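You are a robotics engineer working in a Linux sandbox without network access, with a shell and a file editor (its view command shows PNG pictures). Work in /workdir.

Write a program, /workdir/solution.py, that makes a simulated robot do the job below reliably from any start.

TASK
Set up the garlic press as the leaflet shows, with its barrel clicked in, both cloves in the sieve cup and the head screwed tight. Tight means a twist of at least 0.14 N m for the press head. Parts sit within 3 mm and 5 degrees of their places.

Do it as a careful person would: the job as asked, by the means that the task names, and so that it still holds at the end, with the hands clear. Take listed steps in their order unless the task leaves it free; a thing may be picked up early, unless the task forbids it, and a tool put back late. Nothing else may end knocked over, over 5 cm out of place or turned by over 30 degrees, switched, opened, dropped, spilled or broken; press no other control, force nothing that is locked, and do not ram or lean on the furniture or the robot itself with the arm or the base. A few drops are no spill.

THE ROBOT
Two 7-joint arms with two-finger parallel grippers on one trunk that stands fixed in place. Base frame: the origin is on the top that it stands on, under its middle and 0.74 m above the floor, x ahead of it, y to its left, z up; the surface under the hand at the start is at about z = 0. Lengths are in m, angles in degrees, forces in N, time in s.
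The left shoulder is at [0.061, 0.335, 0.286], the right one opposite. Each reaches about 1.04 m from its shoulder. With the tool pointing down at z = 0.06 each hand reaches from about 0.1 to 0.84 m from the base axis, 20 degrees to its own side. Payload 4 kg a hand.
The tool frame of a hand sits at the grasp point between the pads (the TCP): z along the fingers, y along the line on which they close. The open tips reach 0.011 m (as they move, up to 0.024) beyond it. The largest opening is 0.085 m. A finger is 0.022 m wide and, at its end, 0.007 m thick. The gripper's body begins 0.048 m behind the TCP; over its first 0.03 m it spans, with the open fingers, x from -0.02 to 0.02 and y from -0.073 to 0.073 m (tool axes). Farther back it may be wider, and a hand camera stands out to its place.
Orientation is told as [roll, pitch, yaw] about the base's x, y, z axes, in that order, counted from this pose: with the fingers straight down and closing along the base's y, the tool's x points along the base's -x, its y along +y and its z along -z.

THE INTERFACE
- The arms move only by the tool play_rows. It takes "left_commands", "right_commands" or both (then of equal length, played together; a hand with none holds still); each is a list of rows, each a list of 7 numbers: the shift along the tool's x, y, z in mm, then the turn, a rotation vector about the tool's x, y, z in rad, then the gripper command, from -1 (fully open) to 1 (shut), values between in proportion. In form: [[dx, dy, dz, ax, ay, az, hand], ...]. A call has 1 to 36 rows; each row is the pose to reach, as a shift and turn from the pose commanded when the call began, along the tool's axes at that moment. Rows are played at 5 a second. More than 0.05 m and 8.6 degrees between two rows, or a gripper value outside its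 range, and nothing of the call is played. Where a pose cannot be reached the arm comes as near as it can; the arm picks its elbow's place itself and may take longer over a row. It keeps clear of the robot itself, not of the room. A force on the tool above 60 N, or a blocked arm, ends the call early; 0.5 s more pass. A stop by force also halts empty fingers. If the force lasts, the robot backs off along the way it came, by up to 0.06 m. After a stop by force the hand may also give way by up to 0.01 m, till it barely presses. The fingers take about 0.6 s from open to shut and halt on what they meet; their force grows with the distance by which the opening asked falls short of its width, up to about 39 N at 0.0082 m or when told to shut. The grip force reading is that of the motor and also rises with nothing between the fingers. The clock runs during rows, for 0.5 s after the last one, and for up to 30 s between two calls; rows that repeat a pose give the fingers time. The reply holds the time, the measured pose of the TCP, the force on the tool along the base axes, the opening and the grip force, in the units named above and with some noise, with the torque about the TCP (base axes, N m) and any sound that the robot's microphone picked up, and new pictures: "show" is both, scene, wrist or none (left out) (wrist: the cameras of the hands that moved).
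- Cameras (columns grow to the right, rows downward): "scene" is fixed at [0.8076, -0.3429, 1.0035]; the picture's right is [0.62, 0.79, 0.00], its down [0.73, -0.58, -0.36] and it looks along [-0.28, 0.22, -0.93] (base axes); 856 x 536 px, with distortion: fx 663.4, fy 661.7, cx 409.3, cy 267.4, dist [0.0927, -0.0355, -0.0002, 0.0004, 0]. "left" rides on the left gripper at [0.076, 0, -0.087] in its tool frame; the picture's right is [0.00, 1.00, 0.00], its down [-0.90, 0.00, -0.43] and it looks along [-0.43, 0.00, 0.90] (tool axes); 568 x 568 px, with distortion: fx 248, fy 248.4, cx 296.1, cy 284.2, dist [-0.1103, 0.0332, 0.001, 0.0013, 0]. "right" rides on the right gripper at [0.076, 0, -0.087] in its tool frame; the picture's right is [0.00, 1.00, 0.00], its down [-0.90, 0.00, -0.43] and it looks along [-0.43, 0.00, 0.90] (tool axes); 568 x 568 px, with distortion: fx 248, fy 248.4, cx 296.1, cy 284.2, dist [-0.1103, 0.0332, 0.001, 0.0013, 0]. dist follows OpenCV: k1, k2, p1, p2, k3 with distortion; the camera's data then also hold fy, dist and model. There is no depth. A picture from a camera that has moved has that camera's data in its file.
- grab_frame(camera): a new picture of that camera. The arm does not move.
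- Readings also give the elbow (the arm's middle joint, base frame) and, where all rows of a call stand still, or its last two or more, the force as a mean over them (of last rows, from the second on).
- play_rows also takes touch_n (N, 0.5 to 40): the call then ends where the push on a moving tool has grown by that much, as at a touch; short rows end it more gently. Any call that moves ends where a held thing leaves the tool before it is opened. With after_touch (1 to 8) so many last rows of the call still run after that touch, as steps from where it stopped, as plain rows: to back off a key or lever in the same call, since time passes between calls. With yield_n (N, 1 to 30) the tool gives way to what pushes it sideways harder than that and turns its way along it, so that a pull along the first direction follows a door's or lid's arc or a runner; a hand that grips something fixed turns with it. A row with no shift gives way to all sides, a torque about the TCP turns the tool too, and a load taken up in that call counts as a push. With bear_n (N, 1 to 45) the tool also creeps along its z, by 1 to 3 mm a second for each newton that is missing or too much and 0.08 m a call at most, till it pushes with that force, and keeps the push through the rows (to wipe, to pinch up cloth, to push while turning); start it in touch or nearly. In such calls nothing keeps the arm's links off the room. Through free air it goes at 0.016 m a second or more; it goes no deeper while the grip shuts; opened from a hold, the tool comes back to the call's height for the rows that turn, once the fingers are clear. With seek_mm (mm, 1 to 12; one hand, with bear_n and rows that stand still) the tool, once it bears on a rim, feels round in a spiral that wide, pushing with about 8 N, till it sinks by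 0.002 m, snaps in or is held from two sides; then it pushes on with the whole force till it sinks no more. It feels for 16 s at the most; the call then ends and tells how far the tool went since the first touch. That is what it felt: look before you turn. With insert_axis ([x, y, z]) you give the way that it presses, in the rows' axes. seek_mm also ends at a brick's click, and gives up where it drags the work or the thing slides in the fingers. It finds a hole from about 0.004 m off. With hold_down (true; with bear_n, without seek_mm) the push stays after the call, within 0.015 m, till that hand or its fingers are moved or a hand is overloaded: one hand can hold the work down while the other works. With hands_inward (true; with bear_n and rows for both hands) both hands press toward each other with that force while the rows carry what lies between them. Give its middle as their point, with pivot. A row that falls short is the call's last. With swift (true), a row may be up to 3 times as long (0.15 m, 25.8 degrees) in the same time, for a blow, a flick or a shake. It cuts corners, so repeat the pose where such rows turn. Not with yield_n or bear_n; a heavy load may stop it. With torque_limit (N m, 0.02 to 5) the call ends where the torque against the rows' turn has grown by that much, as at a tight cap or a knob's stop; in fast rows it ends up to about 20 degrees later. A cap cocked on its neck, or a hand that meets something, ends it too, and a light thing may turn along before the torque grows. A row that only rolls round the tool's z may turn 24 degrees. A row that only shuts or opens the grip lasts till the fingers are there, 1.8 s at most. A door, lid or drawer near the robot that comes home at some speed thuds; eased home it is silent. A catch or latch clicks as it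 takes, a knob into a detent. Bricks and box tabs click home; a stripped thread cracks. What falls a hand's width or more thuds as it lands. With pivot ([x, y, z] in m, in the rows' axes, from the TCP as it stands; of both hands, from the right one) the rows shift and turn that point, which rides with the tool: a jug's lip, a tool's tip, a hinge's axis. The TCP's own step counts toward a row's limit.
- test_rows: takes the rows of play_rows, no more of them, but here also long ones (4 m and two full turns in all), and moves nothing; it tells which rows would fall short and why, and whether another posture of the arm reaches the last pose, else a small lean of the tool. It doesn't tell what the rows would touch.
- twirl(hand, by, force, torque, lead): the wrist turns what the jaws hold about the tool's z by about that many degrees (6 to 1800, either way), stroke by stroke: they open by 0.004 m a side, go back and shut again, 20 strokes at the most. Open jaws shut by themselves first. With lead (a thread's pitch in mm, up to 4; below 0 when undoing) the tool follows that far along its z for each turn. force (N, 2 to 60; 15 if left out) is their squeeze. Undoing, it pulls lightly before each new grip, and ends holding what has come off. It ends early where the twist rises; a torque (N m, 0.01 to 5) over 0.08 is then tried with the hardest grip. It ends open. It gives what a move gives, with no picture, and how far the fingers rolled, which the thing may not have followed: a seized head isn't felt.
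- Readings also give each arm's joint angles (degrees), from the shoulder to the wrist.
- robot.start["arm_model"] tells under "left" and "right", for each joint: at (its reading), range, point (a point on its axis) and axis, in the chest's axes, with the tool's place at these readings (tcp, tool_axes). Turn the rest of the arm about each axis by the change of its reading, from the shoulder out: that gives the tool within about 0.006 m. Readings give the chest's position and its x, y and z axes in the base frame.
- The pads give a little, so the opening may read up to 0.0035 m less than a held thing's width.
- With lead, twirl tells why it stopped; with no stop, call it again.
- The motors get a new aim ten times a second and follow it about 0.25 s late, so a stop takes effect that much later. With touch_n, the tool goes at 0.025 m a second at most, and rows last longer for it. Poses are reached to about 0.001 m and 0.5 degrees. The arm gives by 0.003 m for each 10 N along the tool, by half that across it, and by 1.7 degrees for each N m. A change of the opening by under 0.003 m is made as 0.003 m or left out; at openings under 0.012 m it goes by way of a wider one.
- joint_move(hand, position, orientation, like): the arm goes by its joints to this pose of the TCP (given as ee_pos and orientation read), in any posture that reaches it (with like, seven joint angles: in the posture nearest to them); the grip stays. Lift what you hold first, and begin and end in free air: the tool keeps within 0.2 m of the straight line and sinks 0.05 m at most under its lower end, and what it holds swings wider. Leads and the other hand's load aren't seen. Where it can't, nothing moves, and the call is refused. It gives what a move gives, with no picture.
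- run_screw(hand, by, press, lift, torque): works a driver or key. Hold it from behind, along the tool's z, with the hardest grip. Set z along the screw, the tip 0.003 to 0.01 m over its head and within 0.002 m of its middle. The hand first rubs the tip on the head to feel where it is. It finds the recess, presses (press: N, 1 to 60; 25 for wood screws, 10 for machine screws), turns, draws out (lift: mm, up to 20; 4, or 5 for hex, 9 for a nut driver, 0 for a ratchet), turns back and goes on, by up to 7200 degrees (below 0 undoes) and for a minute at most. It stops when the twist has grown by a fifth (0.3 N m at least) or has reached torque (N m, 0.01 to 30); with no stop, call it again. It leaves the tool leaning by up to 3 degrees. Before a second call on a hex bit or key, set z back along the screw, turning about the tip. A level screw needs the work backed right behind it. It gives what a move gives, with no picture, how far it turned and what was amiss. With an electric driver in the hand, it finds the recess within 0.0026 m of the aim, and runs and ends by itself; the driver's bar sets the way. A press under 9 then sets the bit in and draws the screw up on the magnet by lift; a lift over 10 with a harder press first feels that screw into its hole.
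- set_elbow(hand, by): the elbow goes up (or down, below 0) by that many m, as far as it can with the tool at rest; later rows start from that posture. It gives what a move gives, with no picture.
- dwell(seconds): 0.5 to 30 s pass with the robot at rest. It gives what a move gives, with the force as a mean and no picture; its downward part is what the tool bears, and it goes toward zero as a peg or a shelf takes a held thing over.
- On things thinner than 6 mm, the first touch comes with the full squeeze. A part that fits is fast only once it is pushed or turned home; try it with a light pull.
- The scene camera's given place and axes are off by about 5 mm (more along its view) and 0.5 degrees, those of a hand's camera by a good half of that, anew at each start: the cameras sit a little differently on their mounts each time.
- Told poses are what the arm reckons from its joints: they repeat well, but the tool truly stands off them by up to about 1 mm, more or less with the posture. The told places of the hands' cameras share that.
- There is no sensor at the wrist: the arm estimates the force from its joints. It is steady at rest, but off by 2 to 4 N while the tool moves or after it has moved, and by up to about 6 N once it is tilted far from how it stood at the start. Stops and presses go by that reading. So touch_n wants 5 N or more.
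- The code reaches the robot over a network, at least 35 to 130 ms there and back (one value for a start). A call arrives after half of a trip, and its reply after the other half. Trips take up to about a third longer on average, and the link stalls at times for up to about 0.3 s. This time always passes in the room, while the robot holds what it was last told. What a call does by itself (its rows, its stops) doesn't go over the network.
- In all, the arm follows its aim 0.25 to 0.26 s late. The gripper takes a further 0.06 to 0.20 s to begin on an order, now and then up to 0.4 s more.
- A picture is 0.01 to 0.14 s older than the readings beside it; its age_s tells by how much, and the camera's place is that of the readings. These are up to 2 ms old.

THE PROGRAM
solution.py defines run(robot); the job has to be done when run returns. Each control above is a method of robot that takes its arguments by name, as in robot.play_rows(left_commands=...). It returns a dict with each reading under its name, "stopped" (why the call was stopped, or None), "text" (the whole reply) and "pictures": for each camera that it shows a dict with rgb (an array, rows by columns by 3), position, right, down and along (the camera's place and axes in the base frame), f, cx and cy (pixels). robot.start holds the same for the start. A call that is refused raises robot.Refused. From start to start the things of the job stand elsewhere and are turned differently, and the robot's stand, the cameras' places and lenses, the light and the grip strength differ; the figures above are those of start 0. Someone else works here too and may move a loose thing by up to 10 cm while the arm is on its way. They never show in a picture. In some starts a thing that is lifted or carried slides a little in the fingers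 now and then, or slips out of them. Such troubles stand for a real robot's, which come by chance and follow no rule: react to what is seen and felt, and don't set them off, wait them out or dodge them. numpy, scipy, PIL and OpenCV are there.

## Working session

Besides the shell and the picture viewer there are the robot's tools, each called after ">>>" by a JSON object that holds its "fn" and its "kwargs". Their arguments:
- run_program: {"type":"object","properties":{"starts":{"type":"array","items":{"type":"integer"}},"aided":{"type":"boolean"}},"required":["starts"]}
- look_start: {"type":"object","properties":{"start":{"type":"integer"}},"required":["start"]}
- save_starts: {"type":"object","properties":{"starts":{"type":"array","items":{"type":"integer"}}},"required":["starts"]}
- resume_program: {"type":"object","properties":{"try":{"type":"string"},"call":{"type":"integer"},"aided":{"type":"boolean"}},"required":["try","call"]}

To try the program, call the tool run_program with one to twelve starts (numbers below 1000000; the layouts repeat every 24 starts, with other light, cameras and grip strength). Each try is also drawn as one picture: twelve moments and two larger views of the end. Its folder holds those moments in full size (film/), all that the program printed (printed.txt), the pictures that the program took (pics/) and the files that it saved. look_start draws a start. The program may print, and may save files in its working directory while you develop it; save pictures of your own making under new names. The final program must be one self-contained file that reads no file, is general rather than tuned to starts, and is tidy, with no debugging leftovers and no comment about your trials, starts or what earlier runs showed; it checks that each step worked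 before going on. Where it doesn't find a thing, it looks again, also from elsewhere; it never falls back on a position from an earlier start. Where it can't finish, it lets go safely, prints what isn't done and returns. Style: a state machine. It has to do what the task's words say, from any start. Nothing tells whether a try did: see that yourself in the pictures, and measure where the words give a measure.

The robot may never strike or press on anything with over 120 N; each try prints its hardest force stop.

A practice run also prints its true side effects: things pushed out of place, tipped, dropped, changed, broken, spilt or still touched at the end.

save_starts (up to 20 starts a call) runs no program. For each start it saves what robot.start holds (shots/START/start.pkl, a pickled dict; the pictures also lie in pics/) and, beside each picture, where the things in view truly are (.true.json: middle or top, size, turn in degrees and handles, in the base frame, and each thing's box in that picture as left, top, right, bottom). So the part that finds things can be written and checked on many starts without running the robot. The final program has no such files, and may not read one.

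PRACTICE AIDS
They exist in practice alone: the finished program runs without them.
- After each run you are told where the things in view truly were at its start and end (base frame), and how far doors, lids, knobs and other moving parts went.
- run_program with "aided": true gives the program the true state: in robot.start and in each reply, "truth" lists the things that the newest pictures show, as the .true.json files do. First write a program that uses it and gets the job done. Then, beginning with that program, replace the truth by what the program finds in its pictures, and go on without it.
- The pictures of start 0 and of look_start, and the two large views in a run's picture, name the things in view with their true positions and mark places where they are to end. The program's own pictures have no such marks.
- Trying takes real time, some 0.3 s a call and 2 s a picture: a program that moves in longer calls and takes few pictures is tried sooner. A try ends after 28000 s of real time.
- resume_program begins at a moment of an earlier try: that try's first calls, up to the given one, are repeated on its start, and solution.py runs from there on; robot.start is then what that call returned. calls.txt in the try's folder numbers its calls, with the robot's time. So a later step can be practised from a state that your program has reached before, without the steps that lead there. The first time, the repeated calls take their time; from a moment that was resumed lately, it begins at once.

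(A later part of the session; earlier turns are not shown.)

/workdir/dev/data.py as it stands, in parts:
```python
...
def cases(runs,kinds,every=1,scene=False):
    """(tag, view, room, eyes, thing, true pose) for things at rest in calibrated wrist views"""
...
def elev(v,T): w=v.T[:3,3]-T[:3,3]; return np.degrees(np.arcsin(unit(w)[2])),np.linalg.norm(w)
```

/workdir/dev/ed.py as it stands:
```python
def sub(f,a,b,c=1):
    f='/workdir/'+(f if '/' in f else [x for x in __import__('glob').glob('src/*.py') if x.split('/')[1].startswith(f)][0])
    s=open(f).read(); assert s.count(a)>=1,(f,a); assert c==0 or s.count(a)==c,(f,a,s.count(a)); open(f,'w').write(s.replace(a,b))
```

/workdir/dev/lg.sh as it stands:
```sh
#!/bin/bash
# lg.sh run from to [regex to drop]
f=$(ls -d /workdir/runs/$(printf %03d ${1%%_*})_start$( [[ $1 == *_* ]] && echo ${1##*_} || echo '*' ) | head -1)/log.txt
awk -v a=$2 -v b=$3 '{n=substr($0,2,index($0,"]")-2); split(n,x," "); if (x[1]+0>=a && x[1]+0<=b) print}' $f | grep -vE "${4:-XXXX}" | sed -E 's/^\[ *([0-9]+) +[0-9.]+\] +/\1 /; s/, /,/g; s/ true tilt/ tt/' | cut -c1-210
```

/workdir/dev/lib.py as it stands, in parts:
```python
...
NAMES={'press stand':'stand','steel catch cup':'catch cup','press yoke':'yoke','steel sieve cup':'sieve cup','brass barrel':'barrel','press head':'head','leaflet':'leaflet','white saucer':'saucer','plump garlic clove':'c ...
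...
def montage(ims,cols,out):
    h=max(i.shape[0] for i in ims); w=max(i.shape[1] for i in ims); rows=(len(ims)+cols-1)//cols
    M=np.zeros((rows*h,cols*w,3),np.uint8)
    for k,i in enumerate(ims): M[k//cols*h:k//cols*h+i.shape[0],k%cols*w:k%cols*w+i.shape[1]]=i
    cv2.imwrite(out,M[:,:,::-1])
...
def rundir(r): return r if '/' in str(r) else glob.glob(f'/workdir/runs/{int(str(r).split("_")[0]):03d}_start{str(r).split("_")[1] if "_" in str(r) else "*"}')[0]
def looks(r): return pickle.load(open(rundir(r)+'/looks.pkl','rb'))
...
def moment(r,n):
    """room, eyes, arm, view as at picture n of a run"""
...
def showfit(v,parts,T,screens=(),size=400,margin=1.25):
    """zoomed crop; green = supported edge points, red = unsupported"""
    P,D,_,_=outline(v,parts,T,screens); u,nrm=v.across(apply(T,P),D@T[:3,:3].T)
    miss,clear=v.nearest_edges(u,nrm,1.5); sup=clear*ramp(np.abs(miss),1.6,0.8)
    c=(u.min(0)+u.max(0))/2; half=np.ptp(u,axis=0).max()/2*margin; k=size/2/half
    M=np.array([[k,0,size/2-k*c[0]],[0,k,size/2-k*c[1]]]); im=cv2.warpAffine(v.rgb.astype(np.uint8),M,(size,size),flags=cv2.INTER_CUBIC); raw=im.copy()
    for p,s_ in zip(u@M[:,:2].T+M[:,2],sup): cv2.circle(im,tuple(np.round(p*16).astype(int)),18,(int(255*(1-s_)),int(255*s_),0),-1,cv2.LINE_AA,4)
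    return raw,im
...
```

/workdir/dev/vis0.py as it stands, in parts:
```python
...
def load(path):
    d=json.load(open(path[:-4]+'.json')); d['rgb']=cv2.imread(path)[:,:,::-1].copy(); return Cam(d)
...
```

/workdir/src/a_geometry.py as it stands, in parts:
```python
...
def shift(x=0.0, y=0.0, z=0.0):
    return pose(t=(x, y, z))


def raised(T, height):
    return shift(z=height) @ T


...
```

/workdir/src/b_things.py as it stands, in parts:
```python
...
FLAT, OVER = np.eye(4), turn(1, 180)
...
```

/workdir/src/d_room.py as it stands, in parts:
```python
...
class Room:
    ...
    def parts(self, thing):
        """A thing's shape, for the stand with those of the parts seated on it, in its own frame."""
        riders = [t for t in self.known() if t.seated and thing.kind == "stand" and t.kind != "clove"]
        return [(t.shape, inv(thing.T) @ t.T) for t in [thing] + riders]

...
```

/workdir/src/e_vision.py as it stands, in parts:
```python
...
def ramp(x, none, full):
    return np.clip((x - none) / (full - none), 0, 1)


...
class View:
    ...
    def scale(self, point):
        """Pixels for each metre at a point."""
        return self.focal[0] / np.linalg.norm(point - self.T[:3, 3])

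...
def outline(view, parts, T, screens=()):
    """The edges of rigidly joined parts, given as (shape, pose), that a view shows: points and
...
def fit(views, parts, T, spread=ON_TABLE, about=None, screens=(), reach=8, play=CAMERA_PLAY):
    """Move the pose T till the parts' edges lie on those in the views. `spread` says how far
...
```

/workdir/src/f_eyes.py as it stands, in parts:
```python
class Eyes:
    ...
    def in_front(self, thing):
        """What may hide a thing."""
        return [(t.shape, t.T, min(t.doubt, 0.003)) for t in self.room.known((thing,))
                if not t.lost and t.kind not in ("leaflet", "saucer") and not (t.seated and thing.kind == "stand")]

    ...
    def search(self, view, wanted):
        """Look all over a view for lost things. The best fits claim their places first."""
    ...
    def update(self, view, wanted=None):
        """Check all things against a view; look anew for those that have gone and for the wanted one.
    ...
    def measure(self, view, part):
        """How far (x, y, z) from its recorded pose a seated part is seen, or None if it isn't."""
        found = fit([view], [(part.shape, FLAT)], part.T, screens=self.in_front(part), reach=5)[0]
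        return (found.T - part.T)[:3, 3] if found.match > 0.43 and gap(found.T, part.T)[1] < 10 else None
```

```bash
cd /workdir; dev/lg.sh 30_2 126 158 'pic|follow stand' | cut -c1-170
```

```text
126 joint r 0  [190.1,-32.3,194.3] [-0.1,45.1,118.9] F [0.1,-0.8,1.4] Mz -0.03 w 0.04 51.0 q7 -145.3 
126 STATE FIT sieve cup
127 in_hand True m0.69 s0.84 M2.2 m0.66 s0.84 M2.0 vs nominal [ 0.6  0.  -0.   0.  -0.  -0. ] (195.5,-41.8,140.9) lean0.1 yaw59.0   ERR[-0.6  1.2 -0.1] tt0 yaw21.0
128 play_ r 3  [190.1,-31.8,183.8] [-0.1,45.0,118.8] F [1.3,0.9,2.6] Mz -0.11 w 0.04 51.0 q7 -145.7 
129 in_hand True m0.70 s0.84 M2.2 m0.66 s0.84 M2.1 vs nominal [ 0.6  0.  -0.   0.  -0.  -0. ] (195.4,-41.3,130.4) lean0.1 yaw58.9   ERR[-0.6  1.7  0.4] tt0 yaw21.0
130 play_ r 3  [190.0,-32.8,173.3] [-0.1,45.0,118.8] F [-0.3,0.0,2.0] Mz 0.03 w 0.04 50.8 q7 -146.1 
131 play_ r 9 {'touch_n': 8} [190.1,-32.3,141.8] [-0.1,45.0,118.8] F [1.2,0.6,1.9] Mz -0.02 w 0.04 50.6 q7 -147.1 
131 STATE FASTEN sieve cup
131 STATE RELEASE sieve cup
132 play_ r 3  [190.1,-32.3,142.0] [0.5,44.8,119.2] F [0.9,0.6,1.0] Mz 0.0 w 0.0561 0.1 q7 -146.7 
133 play_ r 4  [169.4,5.4,184.3] [0.5,44.8,119.2] F [2.5,-0.7,1.5] Mz 0.01 w 0.0561 0.0 q7 -145.7 
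133 STATE CHECK sieve cup
134 play_ r 3  [169.3,5.4,184.1] [0.5,44.8,119.2] F [2.7,-1.0,1.3] Mz 0.0 w 0.0849 0.0 q7 -145.7 
135 joint r 0  [150.3,37.1,153.8] [-0.2,35.2,120.0] F [3.6,0.8,0.1] Mz -0.16 w 0.0849 0.0 q7 -145.0 
136 measure sieve cup ['m0.34 s0.72 M0.4 (-0.4,-0.9,0.0) lean0.0 yaw-0.0']   ERR[ 0.5  2.3 -0. ] tt0 yaw18.0
136 TROUBLE check Trouble("the sieve cup doesn't sit where it should")
136 STATE RECOVER sieve cup
137 play_ r 3  [141.5,51.5,178.3] [-0.2,35.2,120.0] F [2.8,0.8,-0.9] Mz -0.03 w 0.0849 0.1 q7 -144.8 
138 play_ r 3  [141.5,51.4,178.2] [-0.2,35.2,120.0] F [2.9,0.8,-0.9] Mz -0.04 w 0.0849 0.1 q7 -144.8 
138 STATE NEXT sieve cup
138 STATE SEARCH sieve cup
139 joint r 0  [181.5,-17.2,318.7] [0.0,4.9,120.1] F [0.8,2.0,0.7] Mz -0.01 w 0.0849 0.0 q7 -132.6 
140 search sieve cup m0.67 s0.87 M2.4 (196.5,-44.6,80.0) lean0.0 yaw0.0  ERR[ 1.5 -1.6 19. ] tt0 yaw18.0
140 search head LOST
140 STATE NEXT sieve cup
140 STATE INSPECT sieve cup
141 joint r 0  [193.6,-38.6,234.7] [-0.1,-10.1,120.2] F [-0.8,1.7,1.3] Mz 0.02 w 0.0849 0.1 q7 -109.6 
142 search sieve cup m0.52 s0.90 M1.6 (196.8,-44.8,87.0) lean0.0 yaw-0.0  ERR[ 1.8 -1.8 26. ] tt0 yaw18.0
142 STATE PLAN sieve cup
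142 plan right w40 a0 tilt0 c1.3+1.2 SEAT (195.1,-41.9,88.0) lean0.0 yaw13.9
142 STATE APPROACH sieve cup
143 joint r 0  [196.9,-45.2,229.5] [0.1,-0.1,150.1] F [-0.9,-1.2,0.1] Mz 0.1 w 0.0849 0.0 q7 -93.8 
144 play_ r 3  [196.9,-45.1,229.6] [0.1,-0.1,150.0] F [-0.8,-1.0,0.1] Mz 0.1 w 0.0561 0.2 q7 -93.9 
145 play_ r 2  [196.9,-45.1,229.6] [0.1,-0.1,150.0] F [-0.8,-1.0,0.3] Mz 0.1 w 0.0561 0.0 q7 -93.9 
146 follow sieve cup True m0.51 s0.93 M1.6 (201.1,-45.4,87.0) lean0.0 yaw-0.0 d1.0   ERR[ 6.1 -2.4 26. ] tt0 yaw18.0
147 play_ r 4  [201.4,-45.5,179.6] [-0.2,0.3,150.0] F [-0.1,-0.2,0.0] Mz 0.14 w 0.0561 0.0 q7 -93.9 
148 follow sieve cup True m0.56 s1.00 M2.0 (203.1,-46.8,87.0) lean0.0 yaw0.0 d0.8   ERR[ 8.1 -3.8 26. ] tt0 yaw18.0
149 play_ r 2  [202.5,-46.2,179.8] [0.1,-0.1,150.0] F [0.5,1.5,-0.1] Mz 0.15 w 0.0561 0.1 q7 -92.8 
150 follow sieve cup True m0.56 s1.00 M2.0 (203.2,-46.9,87.0) lean0.0 yaw0.0 d0.8   ERR[ 8.2 -3.9 26. ] tt0 yaw18.0
150 STATE GRASP sieve cup
151 play_ r 2  [203.1,-48.0,167.8] [0.1,-0.1,150.0] F [0.8,1.7,1.3] Mz 0.14 w 0.0561 0.0 q7 -92.6 
152 play_ r 3 {'touch_n': 9} [203.7,-46.0,139.9] [-0.2,0.3,150.1] F [1.0,-1.0,2.3] Mz 0.04 w 0.0561 0.1 q7 -93.5 
153 play_ r 3  [203.8,-45.8,139.6] [-0.2,0.1,150.0] F [3.1,0.5,2.1] Mz 0.07 w 0.0 36.7 q7 -93.2 
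153 TROUBLE grasp Trouble("the fingers didn't close on the sieve cup as they should")
153 STATE RECOVER sieve cup
154 play_ r 3  [203.3,-46.0,170.0] [-0.2,0.1,150.0] F [2.2,2.2,-1.1] Mz -0.05 w 0.0 36.6 q7 -93.2 
155 play_ r 3  [203.5,-45.7,199.7] [-0.2,0.1,150.0] F [0.5,0.1,-1.3] Mz -0.06 w 0.0 36.2 q7 -93.3 
156 play_ r 3  [203.5,-45.7,199.4] [-0.2,0.1,150.0] F [0.5,0.0,-1.2] Mz -0.06 w 0.0853 0.2 q7 -93.2 
156 STATE NEXT sieve cup
156 STATE INSPECT sieve cup
157 joint r 0  [167.7,-66.6,235.1] [0.0,5.0,-150.1] F [1.9,0.2,0.6] Mz 0.12 w 0.0853 0.1 q7 -43.3 
158 search sieve cup m0.58 s0.98 M2.2 (195.2,-43.5,80.0) lean0.0 yaw0.0  ERR[ 0.2 -1.5 19. ] tt0 yaw18.0
158 STATE PLAN sieve cup
158 TROUBLE plan Trouble('there is no way to take the sieve cup')
158 STATE RECOVER sieve cup
```

```bash
cd /workdir; cat > dev/t_seat.py <<'E'
from lib import *
# all CHECK views: measure() for the seated part
import re
ims=[]
for r in sys.argv[2:]:
    for l in open(rundir(r)+'/log.txt'):
        m=re.match(r'\[ *(\d+) .*measure (.*) \[',l)
        if m and m[2] in sys.argv[1].split(','):
            room,eyes,arm,v=moment(r,int(m[1])); t=room.things[m[2]]; eyes.update(v)
            f=fit([v],[(t.shape,FLAT)],t.T,screens=eyes.in_front(t),reach=5)[0]
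            print(r,m[1],m[2],f'm{f.match:.2f} s{f.seen:.2f}',np.round(1000*(f.T-t.T)[:3,3],1))
            ims+=showfit(v,[(t.shape,FLAT)],f.T,eyes.in_front(t),300,1.5)
montage(ims,4,'/workdir/tmp/m.png')
E
cd dev; python t_seat.py "sieve cup" 30_2 30_6 30_9 30_20 30_22 29_15
```

```text
30_2 136 sieve cup m0.34 s0.72 [ 0.5 -0.8  0. ]
30_6 196 sieve cup m0.69 s0.75 [ 0.1 -0.8  0. ]
30_9 126 sieve cup m0.80 s0.69 [-0.  -0.5  0. ]
30_20 163 sieve cup m0.51 s0.69 [-0.5 -0.2  0. ]
30_22 126 sieve cup m0.71 s0.77 [-0.8  0.   0. ]
29_15 132 sieve cup m0.51 s0.65 [-0.1  0.6  0. ]
```

View /workdir/tmp/m.png

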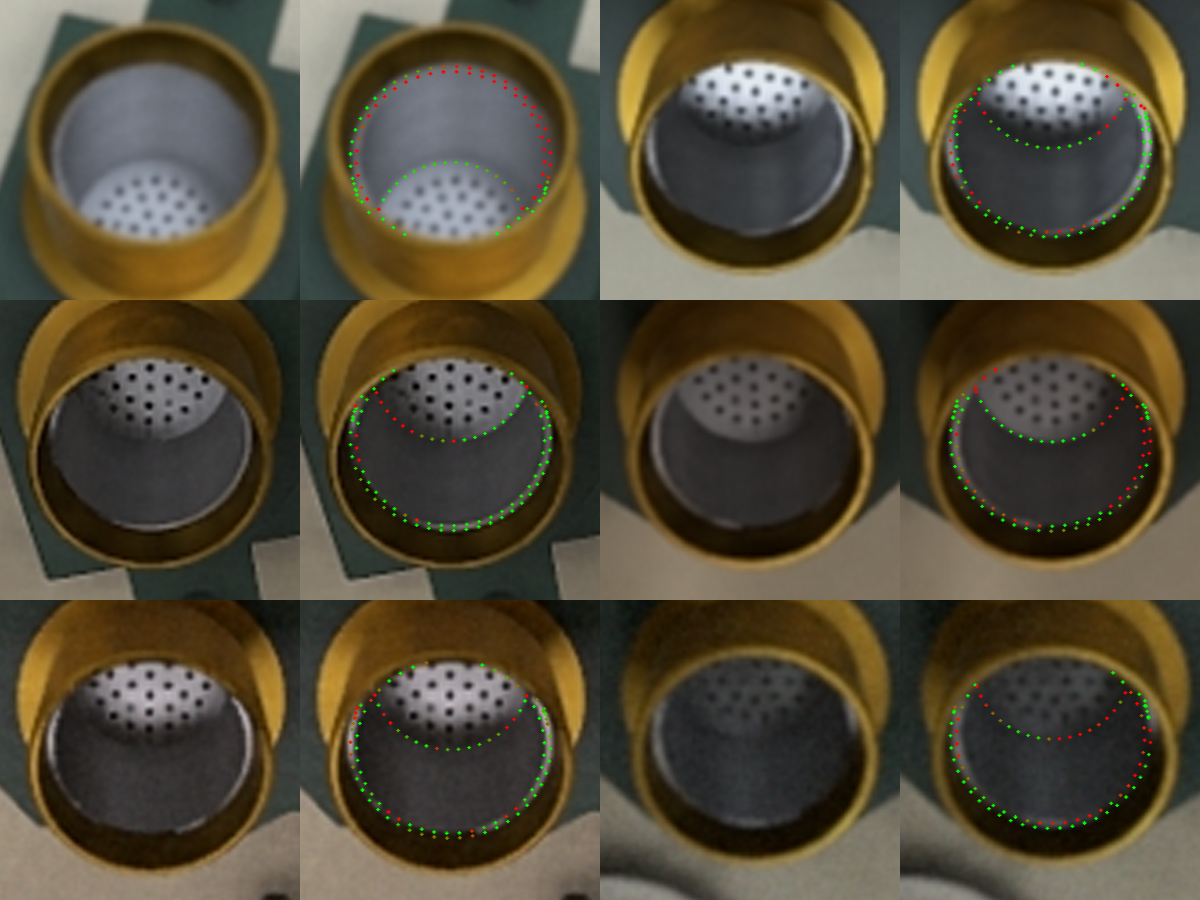

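```bash
cd /workdir; python - <<'E'
import sys; sys.path.insert(0,'dev')
from ed import sub
sub('a','lip=None):','lip=()):')
sub('a','self.lip, self.sure = lip, 1.0 if lip is None else 0.25','self.lip, self.sure = lip, 0.25 if lip else 1.0')
sub('a','if number == self.lip else','if number in self.lip else')
sub('a','`lip`, only that point of the profile makes a sure edge: polished walls mirror the table.','`lip`, only those points of the profile make sure edges: polished walls mirror the table.')
sub('b','lip=3','lip=(2, 3)')
sub('e','    support = clear * ramp(np.abs(misses), 2 * slack, slack)','    support = clear * ramp(np.abs(misses), 2 * slack * POW, slack * POW)')
sub('e','Fit = namedtuple','POW = 1\nFit = namedtuple')
sub('e','[3, 3, 3, 3, 3, 2.5, 2]','[3, 3, 3, 3, 3, 2.5, 2 * POW]')
E
cd dev; cat > ../tmp/r2.py <<'E'
from data import *
import lib,re
R={}; rng=np.random.default_rng(0)
VARS=[((3,),0.25,1),((3,),0.25,1.4),((2,3),0.25,1),((2,3),0.25,1.4),((2,3),0.25,1.8),((2,3),0.4,1.4)]
def go(key,v,th,T0,sc,T=None):
    for var in VARS:
        s=th.shape.solids[0]; s.lip,s.sure,lib.POW=var
        f=fit([v],[(th.shape,FLAT)],T0,screens=sc,reach=5)[0]
        if key=='false' and (np.linalg.norm((f.T-T)[:2,3])<0.005 or f.seen<0.5): continue
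        R.setdefault((key,var),[]).append(f.match)
if sys.argv[1]=='a':
  for r in '30_2 30_6 30_9 30_20 30_22 29_15 29_2 29_5 29_6'.split():
    for l in open(rundir(r)+'/log.txt'):
        m=re.match(r'\[ *(\d+) .*measure (.* cup) \[',l)
        if m:
            room,eyes,arm,v=moment(r,int(m[1])); t=room.things[m[2]]; eyes.update(v); go('seat '+m[2][:5],v,t,t.T,eyes.in_front(t))
            go('high '+m[2][:5],v,t,raised(t.T,0.007),eyes.in_front(t))
for tag,v,room,eyes,th,T in cases(['28_2','29_15','30_2','30_9'] if sys.argv[1]=='a' else ['29_2','29_5','30_6','30_20','30_22'],['catch cup','sieve cup']):
    e,d=elev(v,T); sc=eyes.in_front(th)
    if d>0.3 or T[2,3]>0.005 or outline(v,[(th.shape,FLAT)],T,sc)[2]<0.6: continue
    for off in (0.002,0.012,0.025):
        a=rng.uniform(0,6.28); go('true' if off<0.005 else 'false',v,th,shift(off*np.cos(a),off*np.sin(a))@T,sc,T)
pickle.dump(R,open(f'../tmp/R{sys.argv[1]}.pkl','wb'))
E
export OMP_NUM_THREADS=1; ./py ../tmp/r2.py a & ./py ../tmp/r2.py b; wait; python - <<'E'
import pickle,numpy as np
A,B=(pickle.load(open(f'../tmp/R{x}.pkl','rb')) for x in 'ab')
for var in sorted({k[1] for k in A}):
    print(var,*[f"{key}{np.round(np.percentile(A.get((key,var),[])+B.get((key,var),[]),[100,90] if key[0] in 'fh' else [0,10,50]),2)}" for key in sorted({k[0] for k in A})])
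E
```

```text
((2, 3), 0.25, 1) false[0.3  0.17] high catch[0.64 0.64] high sieve[0.74 0.73] seat catch[0.56 0.59 0.76] seat sieve[0.4  0.5  0.68] true[0.48 0.55 0.64]
((2, 3), 0.25, 1.4) false[0.37 0.21] high catch[0.79 0.78] high sieve[0.88 0.87] seat catch[0.68 0.72 0.82] seat sieve[0.53 0.65 0.83] true[0.55 0.64 0.76]
((2, 3), 0.25, 1.8) false[0.46 0.24] high catch[0.88 0.87] high sieve[0.93 0.92] seat catch[0.77 0.85 0.88] seat sieve[0.66 0.74 0.89] true[0.65 0.72 0.83]
((2, 3), 0.4, 1.4) false[0.37 0.21] high catch[0.79 0.77] high sieve[0.86 0.86] seat catch[0.68 0.72 0.82] seat sieve[0.54 0.65 0.82] true[0.54 0.63 0.73]
((3,), 0.25, 1) false[0.29 0.17] high catch[0.69 0.68] high sieve[0.72 0.72] seat catch[0.48 0.53 0.66] seat sieve[0.33 0.42 0.6 ] true[0.47 0.55 0.66]
((3,), 0.25, 1.4) false[0.38 0.2 ] high catch[0.81 0.8 ] high sieve[0.88 0.86] seat catch[0.53 0.67 0.73] seat sieve[0.43 0.56 0.79] true[0.58 0.63 0.75]
```

```bash
cd /workdir; python - <<'E'
import sys; sys.path.insert(0,'dev')
from ed import sub
sub('e','ramp(np.abs(misses), 2 * slack * POW, slack * POW)','ramp(np.abs(misses), 2 * slack, slack)')
sub('e','POW = 1\nFit = namedtuple','Fit = namedtuple')
sub('e','2.5, 2 * POW]','2.5, 2]')
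sub('e','    slack = max(0.8, 0.0005 * views[0].scale(about[:3, 3]))','    slack = max(0.8, 0.0005 * views[0].scale(about[:3, 3])) * (1.4 if parts[0][0].tint == "steel" else 1.0)')
E
dev/lg.sh 30_9 236 277 'pic|follow' | cut -c1-200
```

```text
236 in_hand True m0.85 s0.71 M3.5 m0.84 s0.71 M3.5 vs nominal [  -0.1   -0.    -0.5    0.2   -0.3 -179.7] (225.9,90.4,105.5) lean0.1 yaw131.8   ERR[-1.2  0.3  0.5] tt0 yaw-49.0
237 play_ r 3 {'bear_n': 8,'torque_limit': 0.6} [225.9,90.3,130.1] [-0.3,0.1,117.1] F [-1.7,-3.7,9.7] Mz 0.04 w 0.0536 48.6 q7 -110.5 
238 in_hand True m0.82 s0.71 M3.3 m0.81 s0.71 M3.3 vs nominal [ -0.1  -0.   -0.5  -0.2   0.3 179.8] (225.9,90.4,105.4) lean0.1 yaw117.3   ERR[-1.1  0.3  0.4] tt0 yaw-64.0
239 play_ r 3 {'bear_n': 8,'torque_limit': 0.6} [225.9,90.3,130.0] [-0.3,0.0,102.2] F [-2.4,-3.0,9.0] Mz 0.04 w 0.0536 48.9 q7 -123.0 
240 in_hand True m0.84 s0.71 M3.5 m0.84 s0.71 M3.5 vs nominal [ -0.1  -0.   -0.5  -0.2   0.3 179.8] (225.9,90.4,105.3) lean0.1 yaw102.4   ERR[-1.1  0.3  0.3] tt0 yaw-79.0
241 play_ r 3  [225.9,90.3,130.0] [-0.3,0.0,102.2] F [-1.2,-0.8,0.6] Mz -0.01 w 0.085 0.2 q7 -123.1 
242 play_ r 2  [226.5,90.7,144.6] [-0.3,0.0,102.2] F [-1.1,-1.4,0.1] Mz 0.12 w 0.085 0.0 q7 -124.0 
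243 play_ r 24  [225.5,89.8,144.2] [-0.4,-0.1,-77.8] F [-0.5,-1.3,0.5] Mz 0.0 w 0.085 0.1 q7 27.9 
244 play_ r 2 {'touch_n': 9} [225.5,90.4,130.5] [0.0,-0.1,-77.8] F [0.3,-1.1,0.8] Mz -0.1 w 0.085 0.1 q7 27.2 
245 play_ r 3  [226.0,90.6,130.8] [0.1,0.0,-77.9] F [-0.2,-0.7,1.3] Mz -0.11 w 0.054 48.5 q7 27.2 
246 play_ r 3 {'bear_n': 8,'torque_limit': 0.6} [226.0,90.6,130.7] [0.0,0.0,-92.4] F [-0.4,-2.5,9.8] Mz 0.01 w 0.054 48.6 q7 15.0 
247 in_hand True m0.80 s0.73 M3.3 m0.80 s0.72 M3.3 vs nominal [-0.2  0.1  0.5  0.1  0.  -0.5] (226.0,90.4,105.0) lean0.1 yaw88.1   ERR[-0.9  0.4 -0. ] tt0 yaw-93.0
248 play_ r 3 {'bear_n': 8,'torque_limit': 0.6} [226.0,90.7,130.5] [0.1,0.1,-107.2] F [-1.5,-2.9,8.5] Mz 0.17 w 0.054 47.9 q7 2.5 
249 in_hand True m0.84 s0.72 M3.5 m0.83 s0.73 M3.5 vs nominal [-0.2  0.1  0.5  0.1 -0.  -1.5] (226.1,90.5,104.8) lean0.1 yaw74.3   ERR[ 0.   0.5 -0.2] tt0 yaw-108.0
250 play_ r 3 {'bear_n': 8,'torque_limit': 0.6} [226.1,91.0,130.0] [0.3,0.1,-109.6] F [0.4,0.3,0.3] Mz -0.16 w 0.054 48.2 q7 0.0 stopped in row 2 (right hand): the torque grew by the amount
251 in_hand True m0.74 s0.72 M2.9 m0.61 s0.72 M2.1 vs nominal [-0.2  0.1  0.5  0.1 -0.  -7.6] (226.3,90.8,104.3) lean0.2 yaw78.0   ERR[ 0.1  0.8 -0.7] tt0 yaw-102.0
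252 play_ r 3 {'bear_n': 8,'torque_limit': 0.6} [226.7,91.7,129.4] [0.0,0.1,-119.0] F [-1.5,-1.4,0.7] Mz -0.24 w 0.0536 49.1 q7 -7.4 stopped in row 3 (right hand): the torque grew by the amount
253 in_hand True m0.39 s0.72 M0.8 m0.31 s0.72 M0.4 vs nominal [ -0.1   0.1   0.5   0.1  -0.  -14.1] (226.7,91.6,103.7) lean0.1 yaw75.1   ERR[ 0.8  1.5 -1.3] tt0 yaw-104.0
254 play_ r 3 {'bear_n': 8,'torque_limit': 0.6} [228.0,92.7,129.1] [0.1,0.3,-127.1] F [-0.4,-0.9,0.8] Mz -0.06 w 0.0536 48.2 q7 -14.5 stopped in row 3 (right hand): the torque grew by the amount
255 in_hand False m0.29 s0.73 M0.2 m0.27 s0.72 M0.1 vs nominal [ -0.1   0.1   0.5   0.1  -0.  -14.1] (228.1,92.6,103.4) lean0.3 yaw67.0   ERR[ 1.   2.5 -1.6] tt0 yaw-105.0
255 TROUBLE fasten Trouble("the head isn't seen in the fingers")
255 STATE RECOVER head
255 STATE RELEASE head
256 play_ r 3  [228.0,92.7,129.1] [0.1,0.3,-126.5] F [-0.2,-1.3,-0.2] Mz -0.04 w 0.0698 0.0 q7 -14.0 
257 play_ r 4  [227.6,92.2,189.2] [0.1,0.4,-126.5] F [-0.2,-1.0,-0.1] Mz 0.04 w 0.0698 0.0 q7 -14.4 
257 STATE CHECK head
258 play_ r 3  [227.6,92.3,189.0] [0.1,0.3,-126.5] F [-0.2,-1.0,-0.3] Mz 0.07 w 0.0853 0.0 q7 -14.4 
259 joint r 0  [215.9,81.0,258.7] [0.2,-10.0,-150.1] F [0.1,-1.3,0.4] Mz -0.14 w 0.0853 0.1 q7 -34.1 
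260 measure head ['m0.83 s1.00 M4.5 (0.3,-0.0,0.0) lean0.0 yaw8.6']   ERR[ 0.3  0.6 -0. ] tt0 yaw-105.0
260 STATE NEXT head
260 STATE PLAN head
260 STATE APPROACH head
261 joint r 0  [225.7,90.4,219.9] [0.0,-0.2,-113.0] F [-0.4,-1.7,0.4] Mz -0.11 w 0.0853 0.1 q7 -2.2 
262 play_ r 3  [225.8,90.4,220.2] [0.0,-0.2,-113.0] F [0.0,-1.6,0.7] Mz -0.08 w 0.0698 0.1 q7 -2.3 
263 play_ r 2  [226.9,90.7,220.1] [0.0,-0.2,-113.0] F [-0.2,-0.9,0.8] Mz -0.16 w 0.0698 0.0 q7 -2.2 
265 play_ r 4  [226.4,90.5,170.2] [0.0,0.3,-113.0] F [-1.4,-0.1,0.9] Mz 0.05 w 0.0698 0.1 q7 -2.5 
266 STATE GRASP head
267 play_ r 2  [225.8,90.1,158.2] [0.0,0.2,-112.5] F [-0.7,-1.8,-0.3] Mz -0.01 w 0.0698 0.1 q7 -2.2 
268 play_ r 3 {'touch_n': 9} [226.2,90.8,130.0] [-0.1,0.2,-113.0] F [-1.2,-1.4,1.2] Mz 0.01 w 0.0698 0.0 q7 -1.9 
269 play_ r 3  [226.2,90.8,130.2] [0.0,0.2,-113.0] F [-1.2,-1.4,1.4] Mz 0.01 w 0.054 48.4 q7 -1.9 
269 STATE FASTEN head
270 play_ r 3 {'bear_n': 8,'torque_limit': 0.6} [227.0,91.6,129.5] [0.0,0.3,-127.3] F [-0.8,-2.6,8.4] Mz 0.38 w 0.0536 46.8 q7 -14.0 
271 in_hand True m0.68 s0.72 M2.5 m0.45 s0.71 M1.2 vs nominal [ -0.4   0.2  -0.   -0.   -0.2 -20.8] (226.9,91.2,104.3) lean0.1 yaw73.5   ERR[ 0.9  1.2 -0.7] tt0 yaw-108.0
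271 STATE RELEASE head
272 play_ r 3  [227.0,91.6,129.5] [0.0,0.3,-127.2] F [0.0,-1.5,0.6] Mz -0.03 w 0.0698 0.1 q7 -14.0 
273 play_ r 4  [226.9,90.4,185.6] [-0.2,-0.2,-128.2] F [0.4,-1.5,-0.2] Mz -0.03 w 0.0698 0.0 q7 -14.9 
273 STATE CHECK head
274 play_ r 3  [226.9,90.4,185.6] [-0.2,-0.2,-128.2] F [0.2,-1.5,-0.2] Mz -0.02 w 0.085 0.0 q7 -14.9 
275 joint r 0  [215.9,80.3,258.6] [-0.1,-9.8,-150.1] F [-0.8,-1.0,0.3] Mz -0.07 w 0.085 0.1 q7 -34.0 
276 measure head ['m0.86 s1.00 M4.7 (0.3,-0.1,0.0) lean0.0 yaw-1.3']   ERR[ 0.4  0.5 -0. ] tt0 yaw-108.0
276 STATE NEXT head
276 STATE FINISH head
277 joint r 0  [297.1,-329.5,604.3] [-11.5,16.7,144.3] F [-0.6,0.5,1.2] Mz -0.01 w 0.085 0.0 q7 -33.9 
```

```bash
cd /workdir; dev/lg.sh 30_6 54 80 'pic|follow stand|joint' | cut -c1-170 | grep -v STATE;  grep -h garlic runs/030*/log.txt runs/029*/log.txt | awk '{printf "%s ", $NF}'
```

```text
54 play_ l 3  [854.6,-120.3,26.4] [-0.8,45.6,153.1] F [-1.3,-0.8,4.8] Mz -0.2 w 0.0493 42.7 q7 4.4 
55 play_ l 4  [854.5,-119.1,58.0] [-0.1,45.3,153.6] F [-0.9,-1.6,-0.2] Mz -0.22 w 0.016 2.4 q7 4.5 stopped in row 4 (left hand): the held thing left the tool; 
55 TROUBLE grasp Dropped('the yoke slipped out of the fingers')
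56 play_ l 3  [854.6,-119.2,58.0] [-0.1,45.3,153.7] F [-0.8,-1.8,0.2] Mz -0.18 w 0.0282 0.0 q7 4.5 
57 play_ l 3  [835.5,-110.0,78.9] [-0.1,45.3,153.7] F [-1.0,-1.7,1.0] Mz 0.02 w 0.0282 0.1 q7 6.3 
58 play_ l 3  [835.6,-109.9,78.6] [-0.1,45.3,153.6] F [-0.9,-1.7,1.1] Mz 0.03 w 0.0851 0.0 q7 6.3 
60 search yoke m0.92 s1.00 M5.2 (887.0,-72.1,5.2) lean0.3 yaw66.2  ERR[ 1.  -1.1  0.2] tt0 yaw66.0
62 search yoke m0.91 s1.00 M5.3 (886.4,-72.2,5.2) lean0.3 yaw66.3  ERR[ 0.4 -1.2  0.2] tt0 yaw66.0
62 plan left w52 a45 tilt45 c5.0+4.6 STAGE (380.0,-340.0,5.0) lean0.0 yaw30.0
64 play_ l 3  [837.9,1.3,88.1] [0.1,44.8,156.2] F [-1.5,-0.8,0.6] Mz 0.09 w 0.0678 0.0 q7 46.6 
65 play_ l 2  [837.9,1.3,88.2] [-0.2,44.4,156.4] F [-1.8,-1.1,1.1] Mz 0.09 w 0.0678 0.1 q7 44.3 
66 follow yoke True m0.90 s0.96 M4.9 (886.4,-72.1,5.2) lean0.3 yaw66.2 d1.0   ERR[ 0.4 -1.1  0.2] tt0 yaw66.0
67 play_ l 4  [869.8,-12.4,52.5] [-0.4,44.9,155.8] F [-0.7,-0.9,0.7] Mz 0.02 w 0.0678 0.0 q7 39.4 
68 follow yoke True m0.89 s0.87 M4.6 (886.3,-71.9,5.2) lean0.3 yaw66.2 d0.8   ERR[ 0.3 -0.9  0.2] tt0 yaw66.0
69 play_ l 2  [878.3,-15.5,44.6] [0.2,44.7,156.3] F [-1.1,-0.5,0.6] Mz -0.14 w 0.0678 0.1 q7 37.1 
70 play_ l 3 {'touch_n': 9} [895.3,-24.2,24.5] [0.2,44.7,156.3] F [-0.4,-1.1,2.0] Mz -0.13 w 0.0678 0.1 q7 31.1 
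71 play_ l 3  [896.1,-24.2,28.7] [0.6,44.9,156.9] F [0.2,0.4,4.3] Mz -0.6 w 0.048 43.7 q7 30.8 
71 TROUBLE grasp Trouble("the fingers didn't close on the yoke as they should")
72 play_ l 3  [895.2,-24.3,24.1] [-0.4,44.7,156.2] F [-0.8,-0.3,0.1] Mz -0.34 w 0.0602 0.0 q7 30.2 
73 play_ l 3  [876.5,-15.4,45.9] [-0.3,44.8,156.2] F [-0.4,-2.3,-0.2] Mz 0.13 w 0.0602 0.1 q7 37.3 
74 play_ l 3  [856.6,-7.2,67.0] [-0.4,44.8,156.2] F [-0.2,-1.5,0.7] Mz 0.05 w 0.0602 0.1 q7 42.1 
75 play_ l 3  [856.6,-7.3,66.8] [-0.4,44.8,156.2] F [-0.2,-1.6,0.8] Mz 0.06 w 0.0851 0.0 q7 42.0 
77 search yoke m0.92 s1.00 M5.2 (881.9,-72.6,5.0) lean0.0 yaw63.5  ERR[ 0.9 -0.6  0. ] tt0 yaw64.0
77 plan right w72 a45 tilt45 c3.4+4.9 STAGE (260.0,0.0,5.0) lean0.0 yaw165.0
0.171 0.314 0.182 0.435 0.196 0.489 0.152 0.335 0.151 0.331 
```

```bash
cd /workdir; for r in 029_start15 030_start6 030_start20 030_start22; do echo $r; grep -E "torque_limit|in_hand|measure head" runs/$r/log.txt | tail -7 | sed -E "s/\{.*\}//; s/^\[ *([0-9]+) +[0-9.]+\] +/\1 /; s/, /,/g; s/vs nominal \[.* ([-0-9.]+ *)\] \(/nom \1 (/; s/ERR\[.*\] true tilt//" | cut -c1-150; done; python - <<'E'
import pickle
c=pickle.load(open('/workdir/runs/030_start9/calls.pkl','rb'))
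for i in (250,):
    print(c[i][1]); print(c[i][2]['stopped']); print([l for l in c[i][2]['text'].splitlines() if not l.startswith(('left','chest'))]); print(c[i-1][2]['t'])
E
```

```text
029_start15
247 play_ r 3  [431.1,-161.8,129.9] [-0.1,-0.3,96.8] F [-3.0,-0.6,8.3] Mz 0.0 w 0.0535 37.6 q7 -82.5 
248 in_hand True m0.74 s0.69 M2.8 m0.73 s0.69 M2.7 nom 179.1 (430.9,-162.3,105.2) lean0.2 yaw97.8   0 yaw-83.0
249 play_ r 3  [430.7,-161.7,129.8] [-0.3,-0.3,82.0] F [-0.8,-0.6,8.4] Mz 0.02 w 0.0535 37.3 q7 -94.9 
250 in_hand True m0.77 s0.69 M3.0 m0.77 s0.69 M3.0 nom 179.8 (430.4,-162.1,105.1) lean0.2 yaw82.2   0 yaw-98.0
251 play_ r 3  [430.8,-160.4,129.2] [-0.4,-0.2,79.5] F [-0.4,1.3,2.1] Mz -0.22 w 0.054 37.3 q7 -97.3 stopped in row 2 (right hand): the torque grew by
252 in_hand True m0.68 s0.70 M2.4 m0.53 s0.69 M1.6 nom 172.  (430.6,-160.9,104.5) lean0.2 yaw87.5   0 yaw-94.0
257 measure head ['m0.72 s1.00 M3.8 (0.1,-0.2,0.0) lean0.0 yaw-2.0']   0 yaw-94.0
030_start6
316 play_ r 3  [483.4,-92.1,130.3] [-0.2,-0.1,-176.4] F [-0.2,0.4,7.3] Mz 0.27 w 0.0538 45.0 q7 -17.6 
317 in_hand True m0.82 s0.70 M3.3 m0.85 s0.69 M3.4 nom -179.6 (483.4,-92.2,104.9) lean0.1 yaw-176.8   0 yaw-177.0
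318 play_ r 3  [483.6,-92.3,129.9] [0.0,0.1,173.8] F [0.4,1.1,1.2] Mz 0.03 w 0.0538 44.0 q7 -26.2 stopped in row 3 (right hand): the torque grew by th
319 in_hand True m0.81 s0.69 M3.2 m0.64 s0.70 M2.2 nom 177.2 (483.6,-92.5,104.5) lean0.1 yaw176.6   0 yaw178.0
320 play_ r 3  [484.4,-92.7,129.0] [0.0,0.3,168.3] F [-0.3,-0.5,-0.9] Mz 0.16 w 0.0541 44.5 q7 -30.9 stopped in row 3 (right hand): the torque grew by
321 in_hand True m0.69 s0.70 M2.5 m0.55 s0.69 M1.7 nom 166.6 (484.5,-92.9,103.6) lean0.3 yaw-178.3   0 yaw-180.0
326 measure head ['m0.85 s1.00 M5.0 (-0.1,-0.0,0.0) lean0.0 yaw-1.7']   0 yaw-180.0
030_start20
279 play_ r 3  [580.5,-198.9,130.6] [0.0,0.0,110.3] F [0.5,1.9,8.3] Mz 0.18 w 0.0541 47.8 q7 -77.0 
280 in_hand True m0.79 s0.70 M3.1 m0.79 s0.70 M3.1 nom 1.8 (580.5,-198.8,105.0) lean0.0 yaw108.5   0 yaw109.0
281 play_ r 3  [580.8,-198.9,130.5] [-0.1,-0.1,95.3] F [-0.6,2.6,9.0] Mz 0.18 w 0.0541 48.3 q7 -89.6 
282 in_hand True m0.80 s0.70 M3.2 m0.77 s0.70 M3.0 nom 1.7 (580.9,-198.7,104.9) lean0.1 yaw93.6   0 yaw94.0
283 play_ r 3  [580.7,-198.4,130.2] [-0.2,-0.2,91.2] F [1.3,1.9,1.2] Mz 0.01 w 0.0536 48.2 q7 -93.0 stopped in row 2 (right hand): the torque grew by 
284 in_hand True m0.75 s0.71 M2.9 m0.53 s0.70 M1.6 nom -6.3 (580.8,-198.2,104.6) lean0.3 yaw97.5   0 yaw97.0
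289 measure head ['m0.73 s1.00 M4.1 (0.4,0.2,0.0) lean0.0 yaw-1.2']   0 yaw97.0
030_start22
252 play_ l 3  [258.8,54.8,131.2] [-0.1,-0.1,95.6] F [-1.3,3.2,8.0] Mz 0.35 w 0.054 44.2 q7 14.4 
253 in_hand True m0.79 s0.67 M3.0 m0.79 s0.67 M3.0 nom 0.3 (258.6,55.1,105.1) lean0.1 yaw95.3   0 yaw94.0
254 play_ l 3  [259.0,54.8,131.1] [0.1,0.1,80.6] F [-1.4,2.1,9.6] Mz 0.35 w 0.054 44.5 q7 27.2 
255 in_hand True m0.81 s0.67 M3.1 m0.79 s0.67 M3.0 nom 0.7 (258.8,55.0,105.0) lean0.2 yaw79.9   0 yaw79.0
256 play_ l 3  [258.8,55.1,130.1] [0.0,-0.3,76.7] F [-1.2,-0.1,1.4] Mz 0.05 w 0.0537 44.4 q7 29.8 stopped in row 2 (left hand): the torque grew by the
257 in_hand True m0.76 s0.67 M2.8 m0.62 s0.67 M2.0 nom -6.8 (258.7,55.5,104.0) lean0.2 yaw83.5   0 yaw83.0
262 measure head ['m0.83 s1.00 M5.1 (-0.0,-0.0,0.0) lean0.0 yaw-1.1']   0 yaw83.0
{'right_commands': [[0.05502252032549282, 0.023538457295524395, 0.0003968587424241221, -0.00011622049094761437, -0.0019352437889393818, 0.1308964426169242, 1.0], [0.06293622273073618, 0.04831282310749363, 0.0004539102630429781, -0.00023281504926063579, -0.0021563499219255503, 0.26179591386393014, 1.0], [0.06293622273073618, 0.04831282310749363, 0.0004539102630429781, -0.00023281504926063579, -0.0021563499219255503, 0.26179591386393014, 1.0]], 'bear_n': 8, 'torque_limit': 0.6}
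stopped in row 2 (right hand): the torque grew by the amount asked; the commanded pose is now the measured one
['t: 565.5', 'right_ee_pos: [0.2261, 0.091, 0.13]', 'right_orientation: [0.3, 0.1, -109.6]', 'right_force: [0.4, 0.3, 0.3]', 'right_moment: [0.15, 0.06, -0.16]', 'right_gripper_width: 0.054', 'right_gripper_force: 48.2', 'right_joint angles: [66.9, 30.9, -2.4, 100.4, 2.1, 48.6, 0.0]', 'right_elbow: [0.1502, -0.1329, 0.647]', "right joints allow a turn about the tool's z of: [220.0, -230.0]", 'stopped in row 2 (right hand): the torque grew by the amount asked; the commanded pose is now the measured one']Traceback (most recent call last):
  File "<stdin>", line 4, in <module>
KeyError: 't'
```

```bash
cd /workdir/dev; cat > ../tmp/r3.py <<'E'
from lib import *
for r,ns in (('30_9',(240,247,249,251,253,255,260,271,276)),('30_22',(253,255,257,262)),('30_20',(280,282,284,289)),('30_6',(317,319,321,326))):
    L=looks(r)
    for n in ns: print(r,n,[(NAMES[t['name']],t['yaw'],t['centre'][2]) for t in L[n]['truth'] if NAMES.get(t['name']) in ('head','barrel','yoke','stand')])
E
./py ../tmp/r3.py; grep -l twirl ../runs/*/calls.txt | head
```

```text
30_9 240 [('stand', -93.0, 0.044), ('yoke', -93.0, 0.075), ('barrel', -152.0, 0.087), ('head', -79.0, 0.14)]
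30_9 247 [('stand', -93.0, 0.044), ('yoke', -93.0, 0.075), ('barrel', -153.0, 0.087), ('head', -93.0, 0.14)]
30_9 249 [('stand', -93.0, 0.044), ('yoke', -94.0, 0.075), ('barrel', -155.0, 0.087), ('head', -108.0, 0.14)]
30_9 251 [('stand', -93.0, 0.044), ('yoke', -93.0, 0.075), ('barrel', -154.0, 0.087), ('head', -102.0, 0.14)]
30_9 253 [('stand', -93.0, 0.044), ('yoke', -93.0, 0.075), ('barrel', -154.0, 0.087), ('head', -104.0, 0.14)]
30_9 255 [('stand', -93.0, 0.044), ('yoke', -93.0, 0.075), ('barrel', -154.0, 0.087), ('head', -105.0, 0.14)]
30_9 260 [('stand', -93.0, 0.044), ('yoke', -93.0, 0.075), ('barrel', -154.0, 0.087), ('head', -105.0, 0.14)]
30_9 271 [('stand', -93.0, 0.044), ('yoke', -94.0, 0.075), ('barrel', -156.0, 0.087), ('head', -108.0, 0.14)]
30_9 276 [('stand', -93.0, 0.044), ('yoke', -94.0, 0.075), ('barrel', -155.0, 0.087), ('head', -108.0, 0.14)]
30_22 253 [('stand', 81.0, 0.044), ('yoke', 81.0, 0.075), ('barrel', 141.0, 0.087), ('head', 94.0, 0.14)]
30_22 255 [('stand', 81.0, 0.044), ('yoke', 81.0, 0.075), ('barrel', 140.0, 0.087), ('head', 79.0, 0.14)]
30_22 257 [('stand', 81.0, 0.044), ('yoke', 81.0, 0.075), ('barrel', 140.0, 0.087), ('head', 83.0, 0.14)]
30_22 262 [('stand', 81.0, 0.044), ('yoke', 81.0, 0.075), ('barrel', 140.0, 0.087), ('head', 83.0, 0.14)]
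30_20 280 [('stand', -85.0, 0.044), ('yoke', 95.0, 0.075), ('barrel', 36.0, 0.087), ('head', 109.0, 0.14)]
30_20 282 [('stand', -85.0, 0.044), ('yoke', 95.0, 0.075), ('barrel', 35.0, 0.087), ('head', 94.0, 0.14)]
30_20 284 [('stand', -85.0, 0.044), ('yoke', 95.0, 0.075), ('barrel', 35.0, 0.087), ('head', 97.0, 0.14)]
30_20 289 [('stand', -85.0, 0.044), ('yoke', 95.0, 0.075), ('barrel', 35.0, 0.087), ('head', 97.0, 0.14)]
30_6 317 [('stand', 178.0, 0.044), ('yoke', 178.0, 0.075), ('barrel', -62.0, 0.087), ('head', -177.0, 0.14)]
30_6 319 [('stand', 178.0, 0.044), ('yoke', 178.0, 0.075), ('barrel', -62.0, 0.087), ('head', 178.0, 0.14)]
30_6 321 [('stand', 178.0, 0.044), ('yoke', 178.0, 0.075), ('barrel', -63.0, 0.087), ('head', -180.0, 0.14)]
30_6 326 [('stand', 178.0, 0.044), ('yoke', 178.0, 0.075), ('barrel', -63.0, 0.087), ('head', -180.0, 0.14)]
```

```bash
cd /workdir; cat > dev/grips.py <<'E'
import sys,re,glob
for pat in sys.argv[1:]:
  for f in sorted(glob.glob(f'/workdir/runs/{pat}*/log.txt')):
    out=[]; part=''; st=''
    for l in open(f):
        m=re.search(r'STATE (\w+) (.*)',l)
        if m: st,part=m[1],m[2]
        m=re.search(r'plan (\w)\w+ (w\d+) (a\d+) (tilt\d+).* (SEAT|STAGE)',l)
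        if m: plan=f'{part[:3]}:{m[1]}{m[2]}{m[3]}'+('s' if m[5]=='STAGE' else '')
        if 'STATE GRASP' in l: out.append(plan)
        if 'Dropped' in l: out[-1]+='!'+st[:2]
        if 'TROUBLE grasp Trouble' in l: out[-1]+='?'
    print(f.split('/')[-2][1:].replace('start',''),' '.join(out))
E
python dev/grips.py 028 029 030; dev/lg.sh 30_20 66 68 | cut -c1-170;  dev/lg.sh 30_20 82 84 | cut -c1-170
```

```text
28_0 cat:rw53a0 cat:rw53a0 yok:rw72a0 bar:rw47a0 sie:rw40a0 fir:rw14a15 sec:rw14a15 hea:rw54a105s hea:rw25a90s hea:rw54a0
28_2 cat:lw53a15 yok:lw72a0 bar:lw47a0
28_5 cat:rw53a0 cat:rw53a0 cat:rw53a0 cat:rw53a0!FI cat:rw53a0 cat:rw53a0 cat:rw53a0 cat:rw53a0!GR cat:rw53a60s
29_15 cat:rw53a0 yok:rw72a0 bar:rw47a0 sie:rw40a0 fir:rw14a0 sec:rw14a0 hea:rw25a45s hea:rw54a0
29_2 cat:lw53a15 yok:lw72a0 bar:lw47a0 sie:rw40a135s sie:rw40a45 sie:rw40a30 sie:rw40a30 sie:rw40a30 sie:rw40a30 sie:rw40a30
29_5 cat:rw53a0 yok:rw72a15!CA yok:rw72a15 bar:lw47a0 sie:lw40a0!GR
29_6 cat:lw53a0
30_12 cat:rw53a0 yok:rw72a0 bar:lw47a0 sie:lw40a0
30_17 cat:rw53a0 yok:rw72a0
30_2 cat:lw53a15 yok:lw72a0 bar:lw47a0 sie:rw40a45 sie:rw40a0?
30_20 cat:rw53a0!CA cat:rw53a0 yok:rw52a30s!GR yok:rw52a30s!GR yok:rw72a0 bar:rw47a0 sie:rw40a15 fir:rw14a0 sec:rw14a0 hea:rw25a45s hea:rw54a0
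30_22 cat:rw53a0 yok:rw72a0 bar:lw47a0 sie:lw40a0 fir:lw14a15 sec:lw14a15 hea:lw25a75s hea:lw54a0
30_5 cat:rw53a0 yok:rw72a15 bar:lw47a0 sie:lw40a0
30_6 cat:lw53a0 yok:lw52a45s!GR yok:lw52a45s? yok:rw72a45s yok:rw72a0 bar:rw47a0 sie:rw40a0 fir:lw14a0 sec:lw14a15 hea:lw25a45s hea:rw54a0
30_9 cat:rw53a15 yok:rw72a0 bar:rw47a0 sie:rw40a0 fir:rw14a15 sec:rw14a0 hea:rw25a45s hea:rw54a0 hea:rw54a0
66 play_ r 3 {'touch_n': 9} [769.4,-202.4,25.1] [-0.2,29.8,-171.7] F [1.9,2.5,0.4] Mz -0.05 w 0.0683 0.0 q7 -5.9 
67 play_ r 3  [770.3,-202.6,27.4] [-0.6,30.3,-171.8] F [3.4,0.3,3.1] Mz -0.15 w 0.0488 45.3 q7 -5.6 
68 play_ r 4  [769.6,-202.2,59.0] [0.1,29.9,-171.3] F [2.1,1.5,-0.4] Mz -0.23 w 0.0 34.4 q7 -5.6 stopped in row 4 (right hand): the held thing left the tool;
68 TROUBLE grasp Dropped('the yoke slipped out of the fingers')
68 STATE RECOVER yoke
82 play_ r 3 {'touch_n': 9} [746.0,-100.9,25.1] [0.3,29.9,-167.3] F [0.6,0.3,1.0] Mz -0.08 w 0.0683 0.0 q7 -20.5 
83 play_ r 3  [746.6,-100.9,27.7] [0.8,30.1,-167.1] F [-1.3,1.9,6.0] Mz 0.01 w 0.0488 45.4 q7 -20.9 
84 play_ r 4  [746.2,-101.6,59.5] [0.0,30.0,-167.6] F [0.5,0.5,0.0] Mz -0.15 w 0.0 27.4 q7 -19.6 stopped in row 4 (right hand): the held thing left the tool;
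84 TROUBLE grasp Dropped('the yoke slipped out of the fingers')
84 STATE RECOVER yoke
```

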